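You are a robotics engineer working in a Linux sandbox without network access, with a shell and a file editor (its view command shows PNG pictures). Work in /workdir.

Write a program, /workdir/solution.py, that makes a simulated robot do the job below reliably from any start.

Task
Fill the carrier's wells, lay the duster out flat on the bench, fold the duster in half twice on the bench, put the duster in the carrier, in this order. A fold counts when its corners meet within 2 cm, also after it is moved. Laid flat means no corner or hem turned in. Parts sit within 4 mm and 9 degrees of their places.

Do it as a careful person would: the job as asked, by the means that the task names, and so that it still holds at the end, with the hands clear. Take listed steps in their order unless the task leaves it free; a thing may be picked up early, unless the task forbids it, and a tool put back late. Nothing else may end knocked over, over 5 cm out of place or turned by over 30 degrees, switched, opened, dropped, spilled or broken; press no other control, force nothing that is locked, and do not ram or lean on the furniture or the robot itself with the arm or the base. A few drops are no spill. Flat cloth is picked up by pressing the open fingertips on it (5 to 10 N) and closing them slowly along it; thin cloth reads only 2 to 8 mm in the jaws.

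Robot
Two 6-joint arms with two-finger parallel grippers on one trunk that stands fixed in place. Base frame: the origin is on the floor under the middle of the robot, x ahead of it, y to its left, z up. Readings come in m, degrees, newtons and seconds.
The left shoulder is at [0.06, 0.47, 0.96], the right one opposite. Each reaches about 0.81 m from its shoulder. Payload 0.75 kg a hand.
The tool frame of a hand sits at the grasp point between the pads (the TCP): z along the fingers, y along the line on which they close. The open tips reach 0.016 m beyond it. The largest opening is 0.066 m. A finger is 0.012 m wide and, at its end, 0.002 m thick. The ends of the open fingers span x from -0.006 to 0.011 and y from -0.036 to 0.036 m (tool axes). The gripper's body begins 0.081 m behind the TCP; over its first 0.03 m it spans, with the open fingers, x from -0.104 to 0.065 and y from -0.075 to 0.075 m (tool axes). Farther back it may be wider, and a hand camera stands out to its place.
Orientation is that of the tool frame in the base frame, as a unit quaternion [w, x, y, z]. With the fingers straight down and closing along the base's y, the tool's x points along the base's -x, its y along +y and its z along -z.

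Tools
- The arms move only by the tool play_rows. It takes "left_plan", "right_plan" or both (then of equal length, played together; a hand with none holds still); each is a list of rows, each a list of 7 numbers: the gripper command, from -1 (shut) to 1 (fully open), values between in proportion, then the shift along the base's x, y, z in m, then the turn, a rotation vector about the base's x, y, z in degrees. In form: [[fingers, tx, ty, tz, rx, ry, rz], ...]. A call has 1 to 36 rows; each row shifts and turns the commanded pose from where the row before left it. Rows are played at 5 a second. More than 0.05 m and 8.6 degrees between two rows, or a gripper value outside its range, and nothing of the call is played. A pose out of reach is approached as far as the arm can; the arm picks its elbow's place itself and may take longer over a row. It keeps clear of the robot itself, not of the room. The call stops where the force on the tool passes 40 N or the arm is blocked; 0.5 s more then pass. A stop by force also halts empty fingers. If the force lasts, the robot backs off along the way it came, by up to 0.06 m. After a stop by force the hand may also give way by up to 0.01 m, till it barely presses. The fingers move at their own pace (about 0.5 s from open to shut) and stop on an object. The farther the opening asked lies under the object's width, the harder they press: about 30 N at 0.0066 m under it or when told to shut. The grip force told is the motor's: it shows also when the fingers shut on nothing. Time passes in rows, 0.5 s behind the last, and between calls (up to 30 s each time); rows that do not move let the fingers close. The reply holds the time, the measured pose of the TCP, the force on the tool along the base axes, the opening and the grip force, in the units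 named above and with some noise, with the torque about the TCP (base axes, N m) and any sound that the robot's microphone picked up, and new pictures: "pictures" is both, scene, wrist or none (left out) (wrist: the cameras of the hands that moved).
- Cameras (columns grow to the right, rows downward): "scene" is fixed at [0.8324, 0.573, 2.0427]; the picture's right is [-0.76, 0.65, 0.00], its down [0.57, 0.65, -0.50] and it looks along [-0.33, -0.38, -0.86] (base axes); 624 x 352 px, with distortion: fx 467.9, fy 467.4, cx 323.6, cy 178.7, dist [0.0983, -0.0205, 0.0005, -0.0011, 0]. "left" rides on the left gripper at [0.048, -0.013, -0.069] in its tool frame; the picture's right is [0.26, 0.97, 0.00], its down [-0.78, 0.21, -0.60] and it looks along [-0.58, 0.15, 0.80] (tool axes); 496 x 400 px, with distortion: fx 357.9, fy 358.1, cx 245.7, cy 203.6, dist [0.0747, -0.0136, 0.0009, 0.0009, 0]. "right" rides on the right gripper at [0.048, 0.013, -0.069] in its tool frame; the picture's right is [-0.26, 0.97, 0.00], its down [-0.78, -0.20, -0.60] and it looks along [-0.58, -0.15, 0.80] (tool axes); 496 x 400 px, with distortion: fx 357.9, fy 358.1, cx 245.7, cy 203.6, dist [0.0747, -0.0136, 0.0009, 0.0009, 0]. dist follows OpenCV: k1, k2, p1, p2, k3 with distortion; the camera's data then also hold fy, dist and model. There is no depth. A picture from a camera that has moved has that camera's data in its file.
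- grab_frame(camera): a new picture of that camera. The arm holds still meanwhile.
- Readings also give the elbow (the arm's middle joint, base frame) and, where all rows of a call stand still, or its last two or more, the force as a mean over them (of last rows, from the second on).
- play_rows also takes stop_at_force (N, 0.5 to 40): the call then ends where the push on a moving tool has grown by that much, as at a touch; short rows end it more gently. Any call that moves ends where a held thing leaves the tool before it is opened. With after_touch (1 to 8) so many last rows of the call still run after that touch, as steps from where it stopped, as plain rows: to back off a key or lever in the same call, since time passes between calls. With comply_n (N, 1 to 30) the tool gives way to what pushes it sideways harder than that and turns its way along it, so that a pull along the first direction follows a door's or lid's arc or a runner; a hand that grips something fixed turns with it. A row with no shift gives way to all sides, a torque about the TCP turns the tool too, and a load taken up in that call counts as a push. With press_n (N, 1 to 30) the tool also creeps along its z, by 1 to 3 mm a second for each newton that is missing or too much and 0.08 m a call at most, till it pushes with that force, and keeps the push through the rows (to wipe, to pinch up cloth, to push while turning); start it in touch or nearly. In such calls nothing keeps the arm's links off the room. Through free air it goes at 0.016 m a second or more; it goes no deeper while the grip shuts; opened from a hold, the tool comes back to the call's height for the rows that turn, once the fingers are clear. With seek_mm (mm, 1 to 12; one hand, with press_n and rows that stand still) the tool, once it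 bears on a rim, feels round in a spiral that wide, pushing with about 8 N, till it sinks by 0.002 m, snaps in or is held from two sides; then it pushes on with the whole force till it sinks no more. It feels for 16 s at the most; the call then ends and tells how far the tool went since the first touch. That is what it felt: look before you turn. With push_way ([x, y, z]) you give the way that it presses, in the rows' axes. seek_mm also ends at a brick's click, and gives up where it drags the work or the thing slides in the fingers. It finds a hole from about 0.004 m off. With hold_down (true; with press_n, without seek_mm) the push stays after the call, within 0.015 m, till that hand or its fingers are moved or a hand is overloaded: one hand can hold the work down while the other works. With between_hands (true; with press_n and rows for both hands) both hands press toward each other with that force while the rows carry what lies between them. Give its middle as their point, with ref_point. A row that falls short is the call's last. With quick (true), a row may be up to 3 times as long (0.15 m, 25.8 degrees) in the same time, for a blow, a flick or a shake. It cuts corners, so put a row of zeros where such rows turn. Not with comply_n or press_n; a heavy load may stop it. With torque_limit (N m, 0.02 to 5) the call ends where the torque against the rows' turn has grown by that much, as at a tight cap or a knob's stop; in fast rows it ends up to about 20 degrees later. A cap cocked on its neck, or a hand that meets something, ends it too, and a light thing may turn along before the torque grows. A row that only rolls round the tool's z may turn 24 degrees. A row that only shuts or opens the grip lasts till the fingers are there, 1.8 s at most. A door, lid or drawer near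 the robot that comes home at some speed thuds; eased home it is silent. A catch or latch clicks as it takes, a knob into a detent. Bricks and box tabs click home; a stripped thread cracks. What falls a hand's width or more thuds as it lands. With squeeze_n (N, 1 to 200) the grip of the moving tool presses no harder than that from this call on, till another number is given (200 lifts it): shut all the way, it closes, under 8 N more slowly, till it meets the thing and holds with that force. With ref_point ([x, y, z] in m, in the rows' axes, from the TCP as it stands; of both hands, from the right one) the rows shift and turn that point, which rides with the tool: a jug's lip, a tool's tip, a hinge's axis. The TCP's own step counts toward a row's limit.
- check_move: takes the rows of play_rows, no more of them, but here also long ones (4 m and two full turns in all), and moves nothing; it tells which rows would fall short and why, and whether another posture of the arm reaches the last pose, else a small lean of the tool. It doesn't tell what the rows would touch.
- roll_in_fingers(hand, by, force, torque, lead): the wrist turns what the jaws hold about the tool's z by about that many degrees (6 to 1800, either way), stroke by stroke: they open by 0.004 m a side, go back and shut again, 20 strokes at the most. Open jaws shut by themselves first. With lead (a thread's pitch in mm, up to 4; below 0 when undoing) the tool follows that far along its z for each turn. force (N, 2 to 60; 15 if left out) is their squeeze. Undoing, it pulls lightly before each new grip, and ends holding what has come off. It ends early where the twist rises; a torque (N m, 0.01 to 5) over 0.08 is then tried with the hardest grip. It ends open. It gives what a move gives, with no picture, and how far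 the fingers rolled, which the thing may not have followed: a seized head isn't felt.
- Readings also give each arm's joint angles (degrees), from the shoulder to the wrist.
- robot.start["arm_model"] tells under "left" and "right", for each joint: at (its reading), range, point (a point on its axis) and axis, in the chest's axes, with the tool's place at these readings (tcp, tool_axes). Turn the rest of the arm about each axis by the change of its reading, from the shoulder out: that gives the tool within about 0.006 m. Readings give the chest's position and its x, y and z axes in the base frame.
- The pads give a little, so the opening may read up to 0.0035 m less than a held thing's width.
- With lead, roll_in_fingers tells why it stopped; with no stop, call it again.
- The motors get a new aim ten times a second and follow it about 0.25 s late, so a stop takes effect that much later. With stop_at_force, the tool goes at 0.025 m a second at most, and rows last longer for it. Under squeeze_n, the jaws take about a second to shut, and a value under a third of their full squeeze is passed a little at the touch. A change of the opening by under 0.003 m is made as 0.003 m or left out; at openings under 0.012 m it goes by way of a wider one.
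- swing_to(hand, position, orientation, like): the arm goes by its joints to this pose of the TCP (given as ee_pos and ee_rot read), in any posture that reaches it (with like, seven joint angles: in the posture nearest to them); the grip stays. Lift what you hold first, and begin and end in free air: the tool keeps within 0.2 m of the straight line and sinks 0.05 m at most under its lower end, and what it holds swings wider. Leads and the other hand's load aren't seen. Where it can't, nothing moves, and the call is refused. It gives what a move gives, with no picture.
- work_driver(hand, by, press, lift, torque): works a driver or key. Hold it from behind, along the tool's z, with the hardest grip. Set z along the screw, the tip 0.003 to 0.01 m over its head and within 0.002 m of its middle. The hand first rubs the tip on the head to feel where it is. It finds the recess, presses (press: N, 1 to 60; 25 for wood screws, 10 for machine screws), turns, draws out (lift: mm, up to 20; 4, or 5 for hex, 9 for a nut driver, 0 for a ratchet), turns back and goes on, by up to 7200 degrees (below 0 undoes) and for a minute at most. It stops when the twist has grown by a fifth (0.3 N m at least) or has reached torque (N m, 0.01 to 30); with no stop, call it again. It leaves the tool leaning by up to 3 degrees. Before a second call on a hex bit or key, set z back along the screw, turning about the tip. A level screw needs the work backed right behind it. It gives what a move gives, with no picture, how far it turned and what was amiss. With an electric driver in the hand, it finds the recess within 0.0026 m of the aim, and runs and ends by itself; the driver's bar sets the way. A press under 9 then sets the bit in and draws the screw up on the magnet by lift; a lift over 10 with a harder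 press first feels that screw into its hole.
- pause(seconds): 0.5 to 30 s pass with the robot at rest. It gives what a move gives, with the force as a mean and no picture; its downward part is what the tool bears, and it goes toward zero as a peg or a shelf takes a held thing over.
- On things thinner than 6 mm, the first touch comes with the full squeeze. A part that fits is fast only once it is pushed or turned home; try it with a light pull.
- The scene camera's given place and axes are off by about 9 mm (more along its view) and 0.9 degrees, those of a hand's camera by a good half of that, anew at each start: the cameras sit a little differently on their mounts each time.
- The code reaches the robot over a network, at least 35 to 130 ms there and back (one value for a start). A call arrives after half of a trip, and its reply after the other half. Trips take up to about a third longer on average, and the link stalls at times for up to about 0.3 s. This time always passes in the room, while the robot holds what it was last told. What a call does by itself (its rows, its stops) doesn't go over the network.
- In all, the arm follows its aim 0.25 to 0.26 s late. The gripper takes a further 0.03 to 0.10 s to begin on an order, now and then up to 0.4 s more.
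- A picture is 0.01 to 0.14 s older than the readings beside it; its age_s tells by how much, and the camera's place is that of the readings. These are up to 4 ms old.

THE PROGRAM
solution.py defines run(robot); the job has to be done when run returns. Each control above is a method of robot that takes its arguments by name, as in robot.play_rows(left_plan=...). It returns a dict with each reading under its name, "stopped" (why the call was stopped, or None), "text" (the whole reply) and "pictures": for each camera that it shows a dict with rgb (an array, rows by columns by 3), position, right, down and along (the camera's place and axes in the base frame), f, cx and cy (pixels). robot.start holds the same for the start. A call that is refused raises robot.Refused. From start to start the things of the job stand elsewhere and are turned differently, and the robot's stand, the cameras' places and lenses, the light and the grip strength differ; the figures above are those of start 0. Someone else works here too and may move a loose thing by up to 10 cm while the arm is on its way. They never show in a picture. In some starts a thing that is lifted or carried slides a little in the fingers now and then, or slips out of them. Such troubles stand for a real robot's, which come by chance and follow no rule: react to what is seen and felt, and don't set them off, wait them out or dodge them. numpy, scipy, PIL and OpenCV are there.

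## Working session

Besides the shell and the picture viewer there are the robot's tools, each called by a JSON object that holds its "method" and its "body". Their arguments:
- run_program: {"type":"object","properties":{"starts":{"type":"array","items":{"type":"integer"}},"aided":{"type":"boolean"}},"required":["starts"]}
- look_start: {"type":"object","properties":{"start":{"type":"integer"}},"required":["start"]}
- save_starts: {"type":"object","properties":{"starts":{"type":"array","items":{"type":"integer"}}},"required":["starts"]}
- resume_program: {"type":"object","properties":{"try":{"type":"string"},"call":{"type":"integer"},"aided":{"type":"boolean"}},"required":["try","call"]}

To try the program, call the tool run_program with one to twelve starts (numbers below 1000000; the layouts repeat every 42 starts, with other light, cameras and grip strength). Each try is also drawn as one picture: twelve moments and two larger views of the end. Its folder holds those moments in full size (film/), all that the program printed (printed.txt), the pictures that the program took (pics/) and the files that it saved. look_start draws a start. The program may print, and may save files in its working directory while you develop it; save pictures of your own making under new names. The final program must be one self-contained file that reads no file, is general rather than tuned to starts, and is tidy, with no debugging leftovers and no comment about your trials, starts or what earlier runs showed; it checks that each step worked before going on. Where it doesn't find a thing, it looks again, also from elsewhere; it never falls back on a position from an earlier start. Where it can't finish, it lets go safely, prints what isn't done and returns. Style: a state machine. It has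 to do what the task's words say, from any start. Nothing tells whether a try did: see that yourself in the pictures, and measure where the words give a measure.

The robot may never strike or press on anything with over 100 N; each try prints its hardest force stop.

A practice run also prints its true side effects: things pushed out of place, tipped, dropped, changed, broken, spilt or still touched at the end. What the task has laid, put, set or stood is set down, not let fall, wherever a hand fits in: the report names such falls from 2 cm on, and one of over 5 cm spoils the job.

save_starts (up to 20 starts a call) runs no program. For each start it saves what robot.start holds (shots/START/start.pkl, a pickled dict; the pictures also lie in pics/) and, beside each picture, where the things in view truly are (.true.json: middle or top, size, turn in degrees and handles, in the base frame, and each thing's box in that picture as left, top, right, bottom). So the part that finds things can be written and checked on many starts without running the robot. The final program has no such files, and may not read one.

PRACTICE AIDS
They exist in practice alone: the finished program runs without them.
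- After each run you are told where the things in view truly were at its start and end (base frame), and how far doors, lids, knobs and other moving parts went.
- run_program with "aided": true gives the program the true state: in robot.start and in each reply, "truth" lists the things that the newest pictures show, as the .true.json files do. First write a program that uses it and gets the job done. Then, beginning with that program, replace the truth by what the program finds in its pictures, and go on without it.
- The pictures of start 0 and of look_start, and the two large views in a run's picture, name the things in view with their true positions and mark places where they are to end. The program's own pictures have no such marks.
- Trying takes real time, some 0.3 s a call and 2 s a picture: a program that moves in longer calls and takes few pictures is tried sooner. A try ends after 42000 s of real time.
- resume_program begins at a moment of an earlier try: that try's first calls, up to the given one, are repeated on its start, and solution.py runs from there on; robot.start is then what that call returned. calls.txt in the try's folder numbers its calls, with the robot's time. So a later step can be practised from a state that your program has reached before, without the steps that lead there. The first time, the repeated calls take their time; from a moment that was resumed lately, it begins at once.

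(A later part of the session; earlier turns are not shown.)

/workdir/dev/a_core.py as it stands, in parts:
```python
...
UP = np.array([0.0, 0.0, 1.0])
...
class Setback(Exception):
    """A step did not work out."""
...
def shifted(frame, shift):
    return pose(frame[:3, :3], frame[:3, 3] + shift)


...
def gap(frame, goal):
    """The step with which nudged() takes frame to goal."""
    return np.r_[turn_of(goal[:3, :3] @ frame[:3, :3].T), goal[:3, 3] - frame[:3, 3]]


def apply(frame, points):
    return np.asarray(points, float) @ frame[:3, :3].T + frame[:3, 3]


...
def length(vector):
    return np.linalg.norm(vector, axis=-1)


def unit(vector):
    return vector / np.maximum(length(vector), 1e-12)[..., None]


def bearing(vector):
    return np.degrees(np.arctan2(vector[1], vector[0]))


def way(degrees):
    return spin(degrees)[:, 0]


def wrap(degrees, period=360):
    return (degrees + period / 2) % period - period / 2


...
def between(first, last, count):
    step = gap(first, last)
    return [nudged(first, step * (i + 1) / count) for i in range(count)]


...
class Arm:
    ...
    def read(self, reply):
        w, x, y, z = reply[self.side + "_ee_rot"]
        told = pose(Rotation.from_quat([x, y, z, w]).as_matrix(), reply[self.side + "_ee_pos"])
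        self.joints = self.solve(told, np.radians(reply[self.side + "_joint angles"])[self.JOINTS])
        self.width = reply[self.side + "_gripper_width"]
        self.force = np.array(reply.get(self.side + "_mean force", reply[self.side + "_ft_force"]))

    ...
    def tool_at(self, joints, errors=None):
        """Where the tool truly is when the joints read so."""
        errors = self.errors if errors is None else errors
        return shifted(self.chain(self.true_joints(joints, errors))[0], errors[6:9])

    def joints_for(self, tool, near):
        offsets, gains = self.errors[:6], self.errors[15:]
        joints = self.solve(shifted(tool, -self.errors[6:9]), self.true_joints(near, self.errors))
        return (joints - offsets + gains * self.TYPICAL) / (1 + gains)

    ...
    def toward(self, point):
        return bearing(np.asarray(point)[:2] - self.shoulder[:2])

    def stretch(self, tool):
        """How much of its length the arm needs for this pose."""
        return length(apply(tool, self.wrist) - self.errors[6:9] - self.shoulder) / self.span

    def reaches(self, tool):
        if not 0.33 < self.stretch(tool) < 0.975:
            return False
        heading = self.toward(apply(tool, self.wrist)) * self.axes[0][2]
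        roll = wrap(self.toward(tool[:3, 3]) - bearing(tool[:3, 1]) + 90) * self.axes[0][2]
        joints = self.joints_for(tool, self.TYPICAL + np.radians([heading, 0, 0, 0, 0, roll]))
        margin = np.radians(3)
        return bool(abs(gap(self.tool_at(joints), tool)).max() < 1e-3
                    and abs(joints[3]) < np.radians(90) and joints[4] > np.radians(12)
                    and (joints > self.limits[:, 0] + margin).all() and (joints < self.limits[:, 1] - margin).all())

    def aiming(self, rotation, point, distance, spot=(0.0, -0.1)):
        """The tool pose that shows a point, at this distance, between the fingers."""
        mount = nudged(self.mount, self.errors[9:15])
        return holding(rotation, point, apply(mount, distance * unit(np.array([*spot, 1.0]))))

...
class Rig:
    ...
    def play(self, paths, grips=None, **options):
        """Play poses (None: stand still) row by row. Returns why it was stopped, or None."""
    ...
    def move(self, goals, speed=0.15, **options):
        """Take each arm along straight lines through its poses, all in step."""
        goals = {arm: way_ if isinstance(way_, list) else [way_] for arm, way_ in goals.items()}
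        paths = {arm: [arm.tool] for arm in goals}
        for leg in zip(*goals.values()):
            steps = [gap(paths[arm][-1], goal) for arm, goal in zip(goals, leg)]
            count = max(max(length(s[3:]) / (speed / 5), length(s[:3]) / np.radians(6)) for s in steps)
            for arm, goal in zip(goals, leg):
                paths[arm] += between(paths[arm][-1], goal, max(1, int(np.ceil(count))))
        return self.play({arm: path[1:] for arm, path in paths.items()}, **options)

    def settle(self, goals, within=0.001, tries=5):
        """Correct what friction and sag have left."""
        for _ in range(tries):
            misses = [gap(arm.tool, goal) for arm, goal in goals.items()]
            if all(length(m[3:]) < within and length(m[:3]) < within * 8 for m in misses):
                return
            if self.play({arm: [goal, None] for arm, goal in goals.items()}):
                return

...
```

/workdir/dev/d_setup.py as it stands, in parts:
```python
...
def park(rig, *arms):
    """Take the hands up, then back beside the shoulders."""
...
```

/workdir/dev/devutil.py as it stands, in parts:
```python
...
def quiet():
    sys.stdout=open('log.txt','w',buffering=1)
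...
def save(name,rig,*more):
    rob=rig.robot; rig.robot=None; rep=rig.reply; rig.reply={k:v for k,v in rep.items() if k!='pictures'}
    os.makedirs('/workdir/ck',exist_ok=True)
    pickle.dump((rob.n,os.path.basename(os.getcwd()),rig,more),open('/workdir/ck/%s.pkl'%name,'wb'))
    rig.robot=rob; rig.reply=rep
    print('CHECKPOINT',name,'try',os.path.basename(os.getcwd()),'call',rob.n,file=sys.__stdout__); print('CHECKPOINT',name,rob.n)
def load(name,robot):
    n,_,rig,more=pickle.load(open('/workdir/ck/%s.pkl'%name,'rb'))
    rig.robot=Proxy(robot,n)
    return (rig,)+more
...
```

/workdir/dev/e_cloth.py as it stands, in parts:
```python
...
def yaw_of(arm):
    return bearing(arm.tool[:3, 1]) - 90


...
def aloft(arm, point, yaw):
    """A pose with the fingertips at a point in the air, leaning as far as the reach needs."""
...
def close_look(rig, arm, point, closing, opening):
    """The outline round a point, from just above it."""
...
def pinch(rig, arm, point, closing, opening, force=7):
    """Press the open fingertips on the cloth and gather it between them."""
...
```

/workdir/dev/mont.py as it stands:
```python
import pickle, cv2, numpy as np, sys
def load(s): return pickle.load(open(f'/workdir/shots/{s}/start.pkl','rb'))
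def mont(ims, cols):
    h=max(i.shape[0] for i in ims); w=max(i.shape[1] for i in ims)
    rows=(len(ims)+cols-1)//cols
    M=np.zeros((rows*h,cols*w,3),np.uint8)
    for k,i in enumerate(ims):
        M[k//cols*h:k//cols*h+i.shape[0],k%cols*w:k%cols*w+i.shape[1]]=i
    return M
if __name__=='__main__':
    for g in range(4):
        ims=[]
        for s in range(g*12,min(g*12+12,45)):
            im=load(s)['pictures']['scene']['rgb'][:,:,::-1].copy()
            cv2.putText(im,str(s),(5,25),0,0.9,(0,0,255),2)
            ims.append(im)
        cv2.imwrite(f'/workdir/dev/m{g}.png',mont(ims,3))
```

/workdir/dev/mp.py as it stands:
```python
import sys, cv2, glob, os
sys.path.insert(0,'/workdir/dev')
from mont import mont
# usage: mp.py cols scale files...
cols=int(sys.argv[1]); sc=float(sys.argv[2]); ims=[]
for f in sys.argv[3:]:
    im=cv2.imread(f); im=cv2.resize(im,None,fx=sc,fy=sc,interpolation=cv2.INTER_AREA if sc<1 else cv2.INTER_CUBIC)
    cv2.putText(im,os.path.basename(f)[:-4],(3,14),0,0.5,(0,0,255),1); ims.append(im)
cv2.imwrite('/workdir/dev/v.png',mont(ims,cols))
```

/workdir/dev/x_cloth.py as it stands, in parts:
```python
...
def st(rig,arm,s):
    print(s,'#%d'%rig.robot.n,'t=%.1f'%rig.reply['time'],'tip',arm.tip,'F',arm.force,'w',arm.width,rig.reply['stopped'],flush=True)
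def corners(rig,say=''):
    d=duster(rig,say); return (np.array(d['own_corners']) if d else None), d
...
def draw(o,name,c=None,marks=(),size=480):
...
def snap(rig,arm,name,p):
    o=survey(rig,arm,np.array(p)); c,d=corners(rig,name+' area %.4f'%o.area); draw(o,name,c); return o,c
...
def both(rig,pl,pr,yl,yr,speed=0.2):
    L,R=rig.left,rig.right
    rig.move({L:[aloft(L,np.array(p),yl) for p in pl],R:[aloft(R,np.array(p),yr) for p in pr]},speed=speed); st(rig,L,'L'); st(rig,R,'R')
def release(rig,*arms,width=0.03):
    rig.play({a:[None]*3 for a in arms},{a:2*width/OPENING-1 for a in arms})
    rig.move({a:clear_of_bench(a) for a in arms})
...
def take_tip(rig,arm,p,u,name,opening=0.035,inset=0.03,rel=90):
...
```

{"method": "resume_program", "body": {"try": "020_start1", "call": 106, "aided": true}}

```text
start 1: the program ran to its end; ended at 209 s after 11 calls; force stops 0; side effects: hc cloth is still touched; picture: runs/022_start1/film.png
truly, at the start (base frame, m): screen spray middle [0.57, -0.365, 0.796], turned -93.0 degrees; contact cleaner middle [0.578, -0.236, 0.791], turned -93.0 degrees; dusting brush middle [0.585, -0.111, 0.784], turned -93.0 degrees; heat paste middle [0.566, -0.43, 0.767], turned -93.0 degrees; solder dispenser middle [0.574, -0.3, 0.775], turned -93.0 degrees; fuse pack middle [0.581, -0.171, 0.77], turned -93.0 degrees; duster middle [0.51, 0.17, 0.761], its own corners [[0.484, 0.178, 0.741], [0.426, 0.112, 0.761], [0.634, 0.136, 0.741], [0.552, 0.273, 0.742]], 24% lying open; bench top [0.577, -0.206, 0.74], turned -93.0 degrees; carrier top [0.389, -0.21, 0.744], turned -93.0 degrees; house-call carrier middle [0.385, -0.275, 0.757], turned -93.0 degrees; long steel tray middle [0.576, -0.27, 0.746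], turned -93.0 degrees; folded blue t-shirt middle [0.436, -0.683, 0.769], turned -92.0 degrees; folded blue t-shirt middle [0.442, -0.691, 0.749], turned -95.0 degrees
truly, at the end (base frame, m): screen spray middle [0.57, -0.365, 0.796], turned -93.0 degrees; contact cleaner middle [0.578, -0.236, 0.791], turned -93.0 degrees; dusting brush middle [0.585, -0.111, 0.784], turned -93.0 degrees; heat paste middle [0.566, -0.43, 0.767], turned -93.0 degrees; solder dispenser middle [0.574, -0.3, 0.775], turned -93.0 degrees; fuse pack middle [0.581, -0.171, 0.77], turned -93.0 degrees; duster middle [0.335, 0.207, 0.746], its own corners [[0.506, 0.226, 0.741], [0.233, 0.414, 0.722], [0.465, 0.213, 0.744], [0.28, 0.032, 0.756]], 51% lying open; carrier top [0.389, -0.21, 0.744], turned -93.0 degrees; house-call carrier middle [0.385, -0.275, 0.757], turned -93.0 degrees; long steel tray middle [0.576, -0.27, 0.746], turned -93.0 degrees
CHECKPOINT k4_1 try 022_start1 call 117
```

```bash
cd /workdir; d=$(ls -d runs/*_start* | tail -1); cat $d/log.txt | cut -c1-200;  python3 dev/mp.py 3 1 $d/top_*.png $(ls $d/pics/*scene.png | tail -2)
```

```text
L #107 t=198.2 tip [0.3044 0.4045 0.7657] F [ 1.9 -1.3 -0.6] w 0.0017 None
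R #107 t=198.2 tip [0.304  0.0127 0.7676] F [0.8 2.8 0.9] w 0.002 None
laid #108 open 0.47 top 0.791 own [[0.506, 0.237, 0.741], [0.341, 0.415, 0.753], [0.464, 0.229, 0.744], [0.278, 0.033, 0.755]] {}
3 area 0.0549 #117 open 0.51 top 0.786 own [[0.506, 0.226, 0.741], [0.233, 0.414, 0.722], [0.465, 0.213, 0.744], [0.28, 0.032, 0.756]] {}
CHECKPOINT k4_1 117
```

View /workdir/dev/v.png

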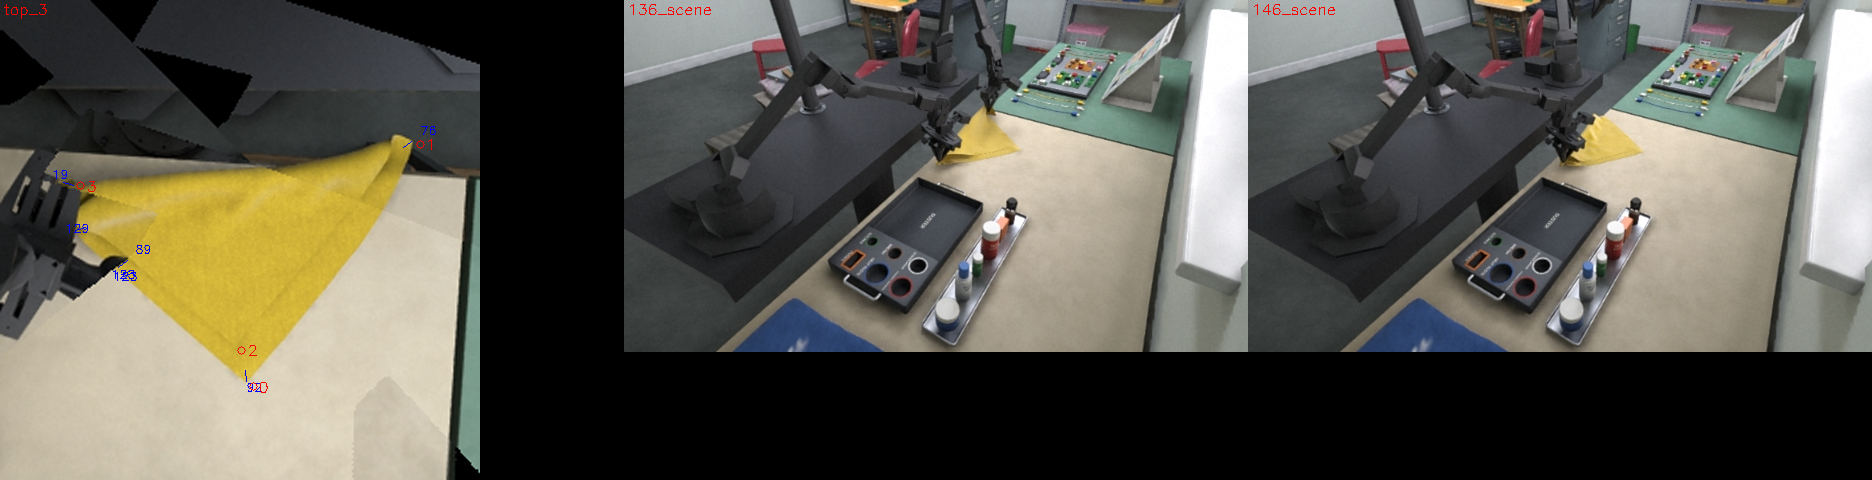

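```bash
cd /workdir; cat > solution.py <<'EOF'
import sys; sys.path.insert(0,'/workdir/dev')
from x_cloth import *
def run(robot):
    quiet()
    rig,cal=load('k4_1',robot); L=rig.left; R=rig.right
    take_tip(rig,L,np.array([0.5,0.22,0.74]),way(180),'3a',opening=0.03,inset=0.022)
    both(rig,[(0.5,0.24,0.9),(0.52,0.3,1.12)],[(0.38,0.02,0.9),(0.52,0.03,1.12)],yaw_of(L),70); corners(rig,'hang')
    for y in (0.31,0.32,0.33):
        both(rig,[(0.52,y,1.12)],[(0.52,0.03,1.12)],yaw_of(L),70,0.05); corners(rig,'hang')
    save('k5_1',rig,cal)
    hs=[(0.58,1.08),(0.48,0.94),(0.38,0.82),(0.33,0.77),(0.31,0.755)]
    both(rig,[(x,0.325,z) for x,z in hs],[(x,0.03,z) for x,z in hs],yaw_of(L),70); corners(rig,'laid')
    release(rig,L,R); corners(rig,'released'); park(rig,R)
    o,c=snap(rig,L,'4',(0.45,0.2,0.74)); save('k6_1',rig,cal)
EOF
```

```text
(no output)
```

{"method": "resume_program", "body": {"try": "022_start1", "call": 117, "aided": true}}

```text
start 1: the program ran to its end; ended at 260 s after 29 calls; force stops 0; side effects: none; picture: runs/023_start1/film.png
truly, at the start (base frame, m): screen spray middle [0.57, -0.365, 0.796], turned -93.0 degrees; contact cleaner middle [0.578, -0.236, 0.791], turned -93.0 degrees; dusting brush middle [0.585, -0.111, 0.784], turned -93.0 degrees; heat paste middle [0.566, -0.43, 0.767], turned -93.0 degrees; solder dispenser middle [0.574, -0.3, 0.775], turned -93.0 degrees; fuse pack middle [0.581, -0.171, 0.77], turned -93.0 degrees; duster middle [0.51, 0.17, 0.761], its own corners [[0.484, 0.178, 0.741], [0.426, 0.112, 0.761], [0.634, 0.136, 0.741], [0.552, 0.273, 0.742]], 24% lying open; bench top [0.577, -0.206, 0.74], turned -93.0 degrees; carrier top [0.389, -0.21, 0.744], turned -93.0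 degrees; house-call carrier middle [0.385, -0.275, 0.757], turned -93.0 degrees; long steel tray middle [0.576, -0.27, 0.746], turned -93.0 degrees; folded blue t-shirt middle [0.436, -0.683, 0.769], turned -92.0 degrees; folded blue t-shirt middle [0.442, -0.691, 0.749], turned -95.0 degrees
truly, at the end (base frame, m): screen spray middle [0.57, -0.365, 0.796], turned -93.0 degrees; contact cleaner middle [0.578, -0.236, 0.791], turned -93.0 degrees; dusting brush middle [0.585, -0.111, 0.784], turned -93.0 degrees; heat paste middle [0.566, -0.43, 0.767], turned -93.0 degrees; solder dispenser middle [0.574, -0.3, 0.775], turned -93.0 degrees; fuse pack middle [0.581, -0.171, 0.77], turned -93.0 degrees; duster middle [0.38, 0.174, 0.745], its own corners [[0.326, 0.341, 0.767], [0.563, 0.295, 0.748], [0.411, 0.076, 0.741], [0.327, 0.033, 0.741]], 67% lying open; carrier top [0.389, -0.21, 0.744], turned -93.0 degrees; house-call carrier middle [0.385, -0.275, 0.757], turned -93.0 degrees; long steel tray middle [0.576, -0.27, 0.746], turned -93.0 degrees
CHECKPOINT k5_1 try 023_start1 call 135
CHECKPOINT k6_1 try 023_start1 call 146
```

```bash
cd /workdir; d=$(ls -d runs/*_start* | tail -1); cat $d/log.txt | cut -c1-200;  python3 dev/mp.py 3 1 $d/top_*.png $(ls $d/pics/*scene.png | tail -4 | head -3)
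```

```text
tip moved [ 0.    -0.004  0.   ] 92.34957667758744
 #120 open 0.51 top 0.786 own [[0.506, 0.226, 0.741], [0.233, 0.414, 0.722], [0.465, 0.213, 0.744], [0.28, 0.032, 0.756]] {}
pinched aim [0.478  0.2151 0.74  ] #125 t=230.9 tip [0.4825 0.2119 0.7428] F [-3.83  2.2   8.51] w 0.0027 None
lifted #127 t=232.7 tip [0.4777 0.2146 0.7651] F [ 1.1 -1.2 -3. ] w 0.0024 None
   #128 ['right hand out of reach, approached as far as the arm can: row 2 (row 2: joint 4 at its end (1 is at the shoulder); short by 0.047 m and 6.0 degrees)']
L #128 t=233.9 tip [0.4883 0.2276 0.8311] F [ 0.8  0.5 -3.5] w 0.0024 None
R #128 t=233.9 tip [0.3244 0.009  0.7887] F [ 0.4  1.1 -2.7] w 0.002 None
hang #129 open 0.46 top 0.839 own [[0.518, 0.24, 0.838], [0.269, 0.411, 0.743], [0.47, 0.211, 0.828], [0.325, 0.026, 0.757]] {}
   #130 ['right hand out of reach, approached as far as the arm can: row 9 (row 9: joint 4 at its end (1 is at the shoulder); short by 0.01 m and 3.0 degrees)']
L #130 t=236.7 tip [0.497  0.2465 0.8994] F [ 3.3 -2.3 -2.6] w 0.0024 None
R #130 t=236.7 tip [0.3637 0.0151 0.8562] F [ 3.9  6.5 -0.7] w 0.002 None
hang #131 open 0.4 top 0.908 own [[0.526, 0.26, 0.908], [0.301, 0.385, 0.741], [0.469, 0.227, 0.887], [0.364, 0.037, 0.823]] {}
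   #132 ['right hand out of reach, approached as far as the arm can: row 14 (row 14: joint 4 at its end (1 is at the shoulder); short by 0.01 m and 2.0 degrees)']
L #132 t=240.3 tip [0.5089 0.2834 1.001 ] F [ 1.2 -0.6 -2.9] w 0.0024 None
R #132 t=240.3 tip [0.4337 0.0165 0.9622] F [ 0.9  2.2 -3. ] w 0.002 None
hang #133 open 0.26 top 1.013 own [[0.537, 0.297, 1.013], [0.402, 0.318, 0.741], [0.364, 0.115, 0.755], [0.42, 0.036, 0.92]] {}
L #134 t=245.0 tip [0.5214 0.3292 1.1222] F [-0.3 -0.7 -1.4] w 0.0024 None
R #134 t=245.0 tip [0.5217 0.0335 1.123 ] F [-4.6 -3.8 -2.6] w 0.0017 None
hang #135 open 0.14 top 1.143 own [[0.546, 0.345, 1.137], [0.504, 0.296, 0.816], [0.443, 0.102, 0.91], [0.525, 0.053, 1.079]] {}
CHECKPOINT k5_1 135
L #136 t=249.6 tip [0.3053 0.326  0.7606] F [ 2.5 -3.7  2.3] w 0.0027 None
R #136 t=249.6 tip [0.3017 0.0288 0.7558] F [-3.2 -5.4  3.5] w 0.0017 None
laid #137 open 0.65 top 0.773 own [[0.334, 0.334, 0.768], [0.563, 0.295, 0.748], [0.41, 0.076, 0.741], [0.322, 0.028, 0.741]] {}
   #139 ['right hand out of reach, approached as far as the arm can: row 4 (row 4: joint 4 at its end (1 is at the shoulder); short by 0.021 m and 3.0 degrees)']
released #140 open 0.67 top 0.773 own [[0.326, 0.341, 0.767], [0.563, 0.295, 0.748], [0.411, 0.076, 0.741], [0.327, 0.033, 0.741]] {}
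   #141 ['right hand out of reach, approached as far as the arm can: row 5 (row 5: joint 4, 6 at its end (1 is at the shoulder); short by 0.032 m and 5.0 degrees)']
4 area 0.0752 #146 open 0.67 top 0.773 own [[0.326, 0.341, 0.767], [0.563, 0.295, 0.748], [0.411, 0.076, 0.741], [0.327, 0.033, 0.741]] {}
CHECKPOINT k6_1 146
```

View /workdir/dev/v.png

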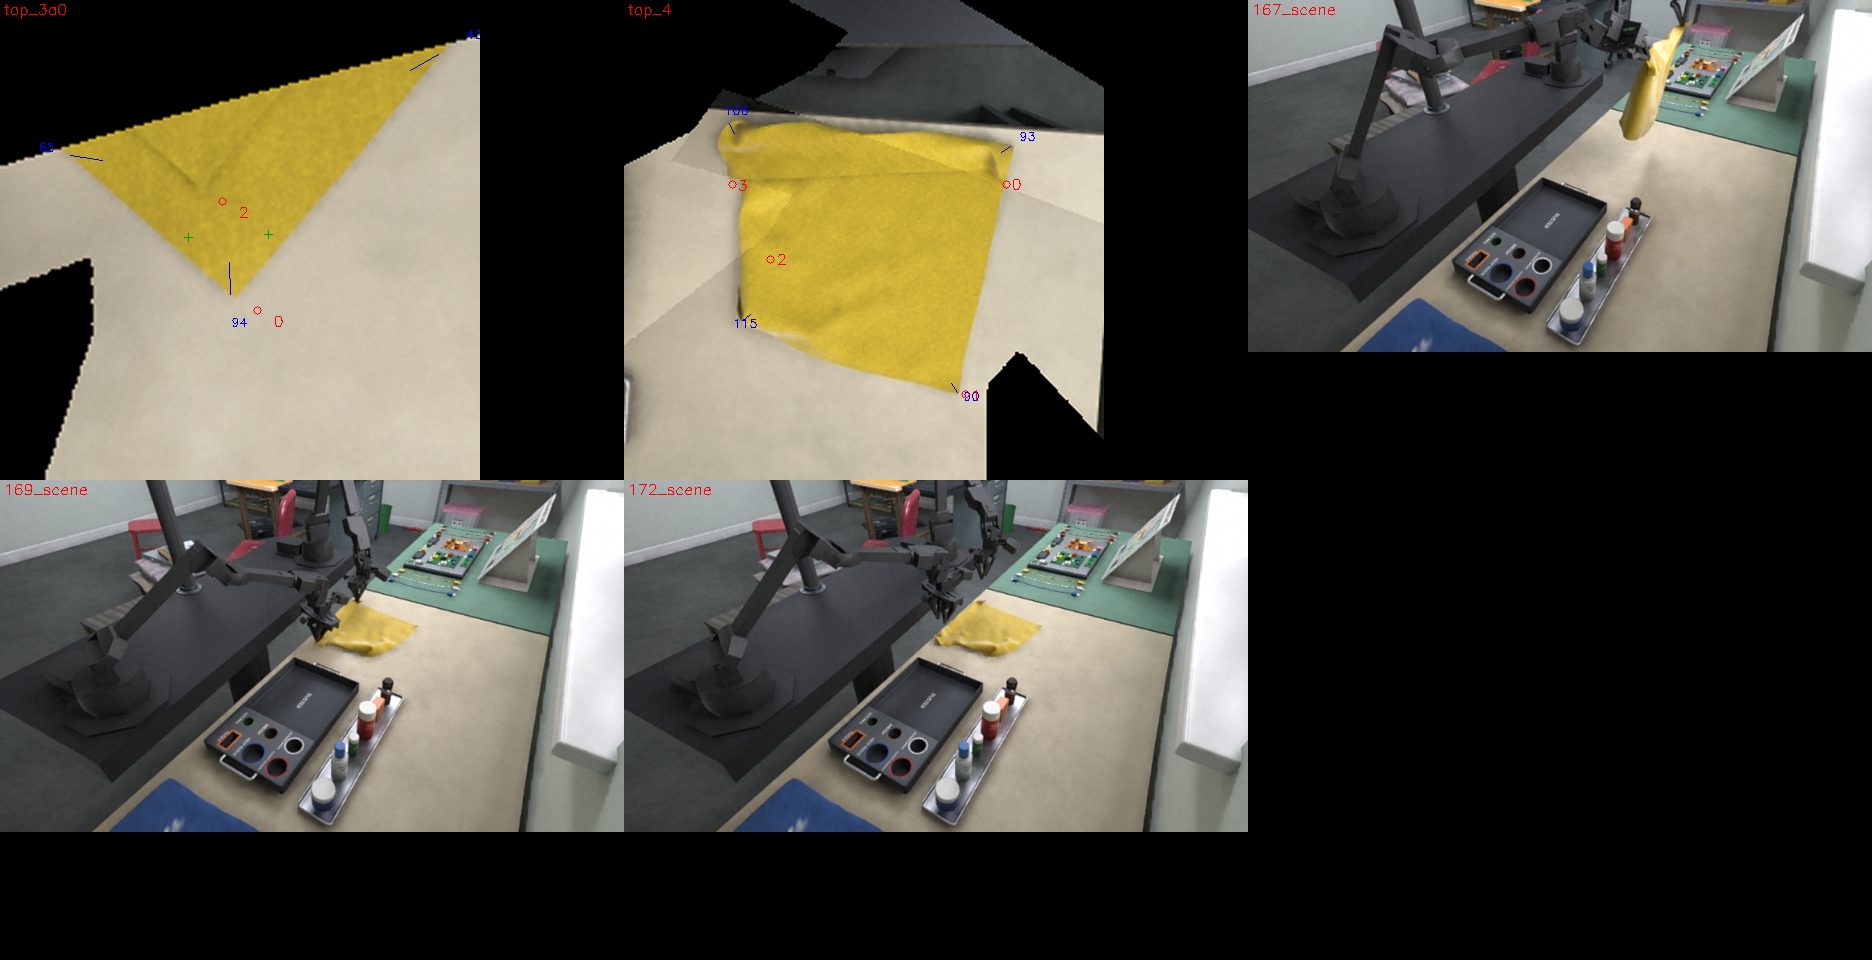

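```bash
cd /workdir; python3 - <<'EOF'
s=open('dev/a_core.py').read()
a=s.index('    def reaches(self, tool):'); b=s.index('    def aiming(')
s=s[:a]+'''    def allows(self, joints):
        """Within the joints' ranges, and with the wrist well away from lying straight."""
        margin = np.radians(3)
        return bool((joints > self.limits[:, 0] + margin).all() and (joints < self.limits[:, 1] - margin).all()
                    and abs(joints[3]) < np.radians(90) and joints[4] > np.radians(12))

    def posture(self, tool):
        """The joint readings for a pose, or None if it is out of reach."""
        if not 0.33 < self.stretch(tool) < 0.975:
            return None
        heading = self.toward(apply(tool, self.wrist)) * self.axes[0][2]
        roll = wrap(self.toward(tool[:3, 3]) - bearing(tool[:3, 1]) + 90) * self.axes[0][2]
        joints = self.joints_for(tool, self.TYPICAL + np.radians([heading, 0, 0, 0, 0, roll]))
        return joints if abs(gap(self.tool_at(joints), tool)).max() < 1e-3 and self.allows(joints) else None

    def reaches(self, tool):
        return self.posture(tool) is not None

    def route(self, first, goal):
        """Poses along the way to a goal: a straight line if the joints can follow it, else by the joints."""
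        last = self.posture(goal)
        line, joints = between(self.tool_at(first), goal, 12), [first]
        for tool in line:
            joints.append(self.joints_for(tool, joints[-1]))
        straight = (all(map(self.allows, joints[2:])) and max(map(self.stretch, line)) < 0.985
                    and abs(np.diff(joints, axis=0)).max() < 0.5)
        if last is None or straight and abs(joints[-1] - last).max() < 0.01:
            return np.array(joints)
        return np.linspace(first, last, 13)

'''+s[b:]
a=s.index('        paths = {arm: [arm.tool] for arm in goals}'); b=s.index('    def settle(')
s=s[:a]+'''        paths, joints = {arm: [] for arm in goals}, {arm: arm.joints for arm in goals}
        for leg in zip(*goals.values()):
            routes = {arm: arm.route(joints[arm], goal) for arm, goal in zip(goals, leg)}
            count = 1
            for arm, route in routes.items():
                tools = [arm.tool_at(j) for j in route]
                steps = np.array([gap(a, b) for a, b in zip(tools, tools[1:])])
                need = np.maximum(length(steps[:, 3:]) / min(speed / 5, 0.042), length(steps[:, :3]) / np.radians(7))
                count = max(count, int(np.ceil(need.max() * len(need))))
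            for arm, route in routes.items():
                shares = np.arange(1, count + 1) / count * (len(route) - 1)
                along = np.array([np.interp(shares, np.arange(len(route)), column) for column in route.T]).T
                paths[arm] += [arm.tool_at(j) for j in along]
                joints[arm] = route[-1]
        return self.play(paths, **options)

'''+s[b:]
open('dev/a_core.py','w').write(s)
EOF
cat > dev/f_flat.py <<'EOF'
from x_cloth import *
SIDE=0.33
def W(C,x,y,z=0): return apply(C,(x,y+0.065,z))
def take(rig,arm,p,u,name,opening=0.032,inset=0.028,rel=90,keep=False):
    for k in range(3):
        o=close_look(rig,arm,p+0.02*u,bearing(u)+rel,0.066)
        tips=[t for t in o.tips(0.03) if length(t[0]-p)<0.05]
        if not tips: draw(o,name+'x'); raise Setback('tip lost')
        t=min(tips,key=lambda t:length(t[0]-p)); print('tip moved',t[0]-p,'angle %.0f'%t[2],'dir change %.0f'%wrap(bearing(t[1])-bearing(u)))
        p=t[0]; u=t[1] if not keep else unit(u+t[1]); q=p+(inset+0.006*k)*u; w=way(bearing(u)+rel); draw(o,name+str(k),None,[q+w*opening/2,q-w*opening/2],300)
        pinch(rig,arm,q,bearing(w),opening); st(rig,arm,'pinched aim %s'%q)
        arm.inward=wrap(bearing(u)-yaw_of(arm)); arm.anchor=arm.tip
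        rig.move({arm:shifted(arm.tool,UP*0.025)},speed=0.08); st(rig,arm,'lifted')
        if arm.width>0.0012: return
    raise Setback('no hold')
def go(rig,plans,speed=0.2):
    """plans: arm -> list of (point, inward bearing)"""
    why=rig.move({a:[aloft(a,p,b-a.inward) for p,b in pl] for a,pl in plans.items()},speed=speed)
    for a in plans:
        if a.width<0.0012: raise Setback('lost')
    if why: print('WHY',why)
def inward(arm): return yaw_of(arm)+arm.inward
def shake(rig,arms,direction,amp=0.09,n=3):
    v=way(direction)*amp
    steps=[-0.5,0]+[1,0,-1,0]*n+[0.5]
    rig.take(rig.robot.play_rows(quick=True,**{a.side+'_plan':[[-1,*map(float,s*v),0,0,0] for s in steps] for a in arms}))
def lay_path(start,d,H,total):
    """hand path from above the touch-down point"""
    return [start+d*total*f+UP*(0.014+(H-0.014)*h) for f,h in ((0.2,0.78),(0.45,0.5),(0.7,0.22),(0.88,0.05),(1,0))]
def kite(rig,C,p,u,tag):
    L=rig.left; yaw=bearing(C[:3,0])
    take(rig,L,p,u,tag+'t')
    start=W(C,-0.06,0.21); d=way(yaw+58); b=bearing(-d)
    go(rig,{L:[(L.tip+UP*0.15,inward(L)),(W(C,0.0,0.33,0.5),b)]})
    shake(rig,[L],L.toward(L.tip)+90); shake(rig,[L],L.toward(L.tip),0.07,2); corners(rig,'shaken')
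    go(rig,{L:[(start+UP*0.47,b)]})
    go(rig,{L:[(q,b) for q in lay_path(start,d,0.44,0.44)]}); corners(rig,'laid'); end=L.tip
    release(rig,L)
    o,c=snap(rig,L,tag,start+d*0.22)
    tips=o.tips(); far=max(tips,key=lambda t:length(t[0]-end)); near=max(tips,key=lambda t:length(t[0]-far[0]))
    print('span',length(far[0]-near[0]),far,near)
    return o,far,near
def two(rig,mid,across,span,bl,br,**k):
    L,R=rig.left,rig.right; h=way(across)*span/2
    go(rig,{L:[(m+h,bl) for m in mid],R:[(m-h,br) for m in mid]},**k)
def lift2(rig):
    L,R=rig.left,rig.right
    go(rig,{a:[(a.tip+UP*0.1,inward(a))] for a in (L,R)})
def triangle(rig,C,far,near,tag):
    L,R=rig.left,rig.right; yaw=bearing(C[:3,0]); axis=unit(near[0]-far[0])
    take(rig,L,near[0],near[1],tag+'l',keep=True); take(rig,R,far[0],unit(far[1]+axis),tag+'r',keep=True)
    span=length(L.anchor-R.anchor)+0.01; print('span',span); lift2(rig)
    y=0.2+span/2
    two(rig,[W(C,-0.05,y,0.3)],yaw+90,span,yaw-90,yaw+90); shake(rig,[L,R],yaw,0.08,2); corners(rig,'stretched')
    start=W(C,-0.12,y)
    two(rig,[start+UP*0.25]+lay_path(start,way(yaw),0.23,0.25),yaw+90,span,yaw-90,yaw+90); corners(rig,'laid')
    release(rig,L)
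    o,c=snap(rig,L,tag,start+way(yaw)*0.1)
    return o
EOF
cat > solution.py <<'EOF'
import sys; sys.path.insert(0,'/workdir/dev')
from f_flat import *
def run(robot):
    quiet()
    rig,cal=load('cal_1',robot); L=rig.left; R=rig.right; C=cal.carrier
    o,c=snap(rig,L,'0',W(C,0.08,0.4))
    far=min(o.tips(),key=lambda t:t[2])
    for k in range(4):
        o,far,near=kite(rig,C,far[0],far[1],'k%d'%k)
        if length(far[0]-near[0])>0.42: break
    save('kite_1',rig,cal,far,near)
    o=triangle(rig,C,far,near,'tri'); save('tri_1',rig,cal,o)
EOF
```

```text
(no output)
```

{"method": "resume_program", "body": {"try": "016_start1", "call": 32, "aided": true}}

```text
start 1: the program crashed; ended at 284 s after 103 calls; force stops 0; side effects: hc cloth is still touched; picture: runs/024_start1/film.png
truly, at the start (base frame, m): screen spray middle [0.57, -0.365, 0.796], turned -93.0 degrees; contact cleaner middle [0.578, -0.236, 0.791], turned -93.0 degrees; dusting brush middle [0.585, -0.111, 0.784], turned -93.0 degrees; heat paste middle [0.566, -0.43, 0.767], turned -93.0 degrees; solder dispenser middle [0.574, -0.3, 0.775], turned -93.0 degrees; fuse pack middle [0.581, -0.171, 0.77], turned -93.0 degrees; duster middle [0.51, 0.17, 0.761], its own corners [[0.484, 0.178, 0.741], [0.426, 0.112, 0.761], [0.634, 0.136, 0.741], [0.552, 0.273, 0.742]], 24% lying open; bench top [0.577, -0.206, 0.74], turned -93.0 degrees; carrier top [0.389, -0.21, 0.744], turned -93.0 degrees; house-call carrier middle [0.385, -0.275, 0.757], turned -93.0 degrees; long steel tray middle [0.576, -0.27, 0.746], turned -93.0 degrees; folded blue t-shirt middle [0.436, -0.683, 0.769], turned -92.0 degrees; folded blue t-shirt middle [0.442, -0.691, 0.749],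 turned -95.0 degrees
truly, at the end (base frame, m): screen spray middle [0.57, -0.365, 0.796], turned -93.0 degrees; contact cleaner middle [0.578, -0.236, 0.791], turned -93.0 degrees; dusting brush middle [0.585, -0.111, 0.784], turned -93.0 degrees; heat paste middle [0.566, -0.43, 0.767], turned -93.0 degrees; solder dispenser middle [0.574, -0.3, 0.775], turned -93.0 degrees; fuse pack middle [0.581, -0.171, 0.77], turned -93.0 degrees; duster middle [0.501, 0.239, 0.752], its own corners [[0.556, 0.408, 0.742], [0.498, 0.096, 0.746], [0.39, 0.21, 0.741], [0.553, 0.162, 0.741]], 31% lying open; carrier top [0.389, -0.21, 0.744], turned -93.0 degrees; blue plug middle [0.616, 0.578, 0.746], turned -93.0 degrees; blue lead middle [0.485, 0.584, 0.743]; white plug middle [0.622, 0.633, 0.746], turned -93.0 degrees; white lead middle [0.488, 0.639, 0.743]; yellow plug middle [0.617, 0.688, 0.746], turned -93.0 degrees; blue plug middle [0.354, 0.593, 0.746], turned -93.0 degrees; long steel tray middle [0.576, -0.27, 0.746], turned -93.0 degrees; yellow lead middle [0.491, 0.694, 0.743]
CHECKPOINT kite_1 try 024_start1 call 125
Traceback (most recent call last):
  File "solution.py", line 12, in run
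    o=triangle(rig,C,far,near,'tri'); save('tri_1',rig,cal,o)
  File "/workdir/dev/f_flat.py", line 51, in triangle
    take(rig,L,near[0],near[1],tag+'l',keep=True); take(rig,R,far[0],unit(far[1]+axis),tag+'r',keep=True)
                                                   ~~~~^^^^^^^^^^^^^^^^^^^^^^^^^^^^^^^^^^^^^^^^^^^^^^^^^^
  File "/workdir/dev/f_flat.py", line 8, in take
    if not tips: draw(o,name+'x'); raise Setback('tip lost')
                                   ^^^^^^^^^^^^^^^^^^^^^^^^^
a_core.Setback: tip lost
```

```bash
cd /workdir; d=$(ls -d runs/*_start* | tail -1); cat $d/log.txt | cut -c1-200;  python3 dev/mp.py 4 0.9 $(ls -tr $d/top_*.png)
```

```text
0 area 0.0255 #35 open 0.24 top 0.809 own [[0.484, 0.178, 0.741], [0.426, 0.112, 0.761], [0.634, 0.136, 0.741], [0.552, 0.273, 0.742]] {}
tip moved [0.0051 0.001  0.    ] angle 110 dir change 4
pinched aim [0.6151 0.129  0.74  ] #42 t=97.0 tip [0.6202 0.1268 0.7465] F [-3.01  1.65  8.42] w 0.0024 None
lifted #43 t=98.0 tip [0.6137 0.1322 0.7561] F [ 6.6 -3.9 -4.2] w 0.0024 None
shaken #47 open 0.14 top 1.279 own [[0.248, 0.179, 0.893], [0.373, 0.076, 0.984], [0.434, 0.095, 1.243], [0.432, 0.104, 1.001]] {}
laid #50 open 0.33 top 0.784 own [[0.362, 0.095, 0.741], [0.459, 0.161, 0.742], [0.618, 0.359, 0.741], [0.503, 0.164, 0.759]] {}
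k0 area 0.0341 #59 open 0.33 top 0.784 own [[0.362, 0.095, 0.741], [0.459, 0.161, 0.742], [0.626, 0.348, 0.741], [0.503, 0.164, 0.759]] {}
span 0.38288379438153297 (array([0.3504, 0.0797, 0.74  ]), array([ 0.988 , -0.1544,  0.    ]), np.float64(90.84584859320623)) (array([0.6004, 0.3697, 0.74  ]), array([-0.1663, -0.9861,  0.    ]), np.f
tip moved [ 0.0058 -0.0001  0.    ] angle 82 dir change -19
pinched aim [0.3809 0.0663 0.74  ] #66 t=145.1 tip [0.3813 0.0663 0.742 ] F [-0.47  0.69  9.12] w 0.0065 None
lifted #67 t=146.7 tip [0.3803 0.068  0.7632] F [ 0.7 -0.5 -2.5] w 0.0024 None
shaken #71 open 0.1 top 1.263 own [[0.415, 0.162, 1.251], [0.385, 0.061, 0.991], [0.335, 0.139, 0.863], [0.441, 0.195, 0.998]] {}
laid #74 open 0.36 top 0.786 own [[0.599, 0.405, 0.77], [0.432, 0.173, 0.742], [0.385, 0.099, 0.741], [0.473, 0.266, 0.741]] {}
   #77 ['left hand out of reach, approached as far as the arm can: row 13 (row 13: joint 5 at its end (1 is at the shoulder); short by 0.006 m and 1.0 degrees)']
k1 area 0.0408 #81 open 0.38 top 0.785 own [[0.611, 0.415, 0.741], [0.432, 0.174, 0.742], [0.385, 0.099, 0.741], [0.474, 0.266, 0.741]] {}
span 0.38966652409464175 (array([0.3844, 0.0877, 0.74  ]), array([0.7577, 0.6526, 0.    ]), np.float64(81.47541562675869)) (array([0.6124, 0.4037, 0.74  ]), array([-0.3937, -0.9192,  0.    ]), np.floa
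tip moved [-0.0028  0.0061  0.    ] angle 87 dir change -12
pinched aim [0.4061 0.1072 0.74  ] #88 t=191.6 tip [0.4085 0.1054 0.7423] F [-3.51  3.41  8.42] w 0.0024 None
lifted #89 t=192.6 tip [0.4054 0.1086 0.7593] F [ 2.  -1.9 -3.5] w 0.0024 None
shaken #93 open 0.12 top 1.242 own [[0.341, 0.167, 0.838], [0.369, 0.181, 0.946], [0.44, 0.14, 1.235], [0.368, 0.175, 0.965]] {}
laid #96 open 0.32 top 0.786 own [[0.412, 0.074, 0.752], [0.411, 0.181, 0.741], [0.62, 0.387, 0.753], [0.438, 0.221, 0.741]] {}
   #99 ['left hand out of reach, approached as far as the arm can: row 13 (row 13: joint 5 at its end (1 is at the shoulder); short by 0.005 m and 1.0 degrees)']
k2 area 0.0343 #103 open 0.32 top 0.786 own [[0.411, 0.074, 0.752], [0.411, 0.18, 0.741], [0.629, 0.385, 0.741], [0.438, 0.221, 0.741]] {}
span 0.3738716357254184 (array([0.4564, 0.0397, 0.74  ]), array([-0.1804,  0.9836,  0.    ]), np.float64(99.11186599471932)) (array([0.6244, 0.3737, 0.74  ]), array([-0.8671, -0.4981,  0.    ]), np.fl
tip moved [-0.0006 -0.0023  0.    ] angle 96 dir change -2
pinched aim [0.4516 0.065  0.74  ] #110 t=234.5 tip [0.4505 0.0603 0.7433] F [-0.46  0.16 10.03] w 0.0024 None
lifted #111 t=235.5 tip [0.4491 0.0618 0.7645] F [ 0.6  0.4 -2.2] w 0.0024 None
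shaken #115 open 0.12 top 1.264 own [[0.438, 0.176, 1.203], [0.432, 0.07, 0.951], [0.335, 0.15, 0.884], [0.484, 0.11, 1.063]] {}
laid #118 open 0.31 top 0.774 own [[0.548, 0.398, 0.741], [0.486, 0.091, 0.746], [0.389, 0.21, 0.741], [0.546, 0.154, 0.741]] {}
k3 area 0.0335 #125 open 0.31 top 0.774 own [[0.549, 0.397, 0.741], [0.486, 0.091, 0.746], [0.389, 0.21, 0.741], [0.546, 0.154, 0.741]] {}
span 0.3269556544854363 (array([0.4784, 0.0737, 0.74  ]), array([-0.1539,  0.9881,  0.    ]), np.float64(102.19850409476686)) (array([0.6084, 0.3737, 0.74  ]), array([-0.8661, -0.4998,  0.    ]), np.f
CHECKPOINT kite_1 125
tip moved [0.0017 0.006  0.    ] angle 76 dir change 10
pinched aim [0.5871 0.3637 0.74  ] #132 t=277.1 tip [0.5891 0.3634 0.7435] F [-4.68  0.87  8.81] w 0.0024 None
lifted #133 t=278.2 tip [0.5878 0.3633 0.7638] F [-1.5 -0.1 -2.3] w 0.0024 None
```

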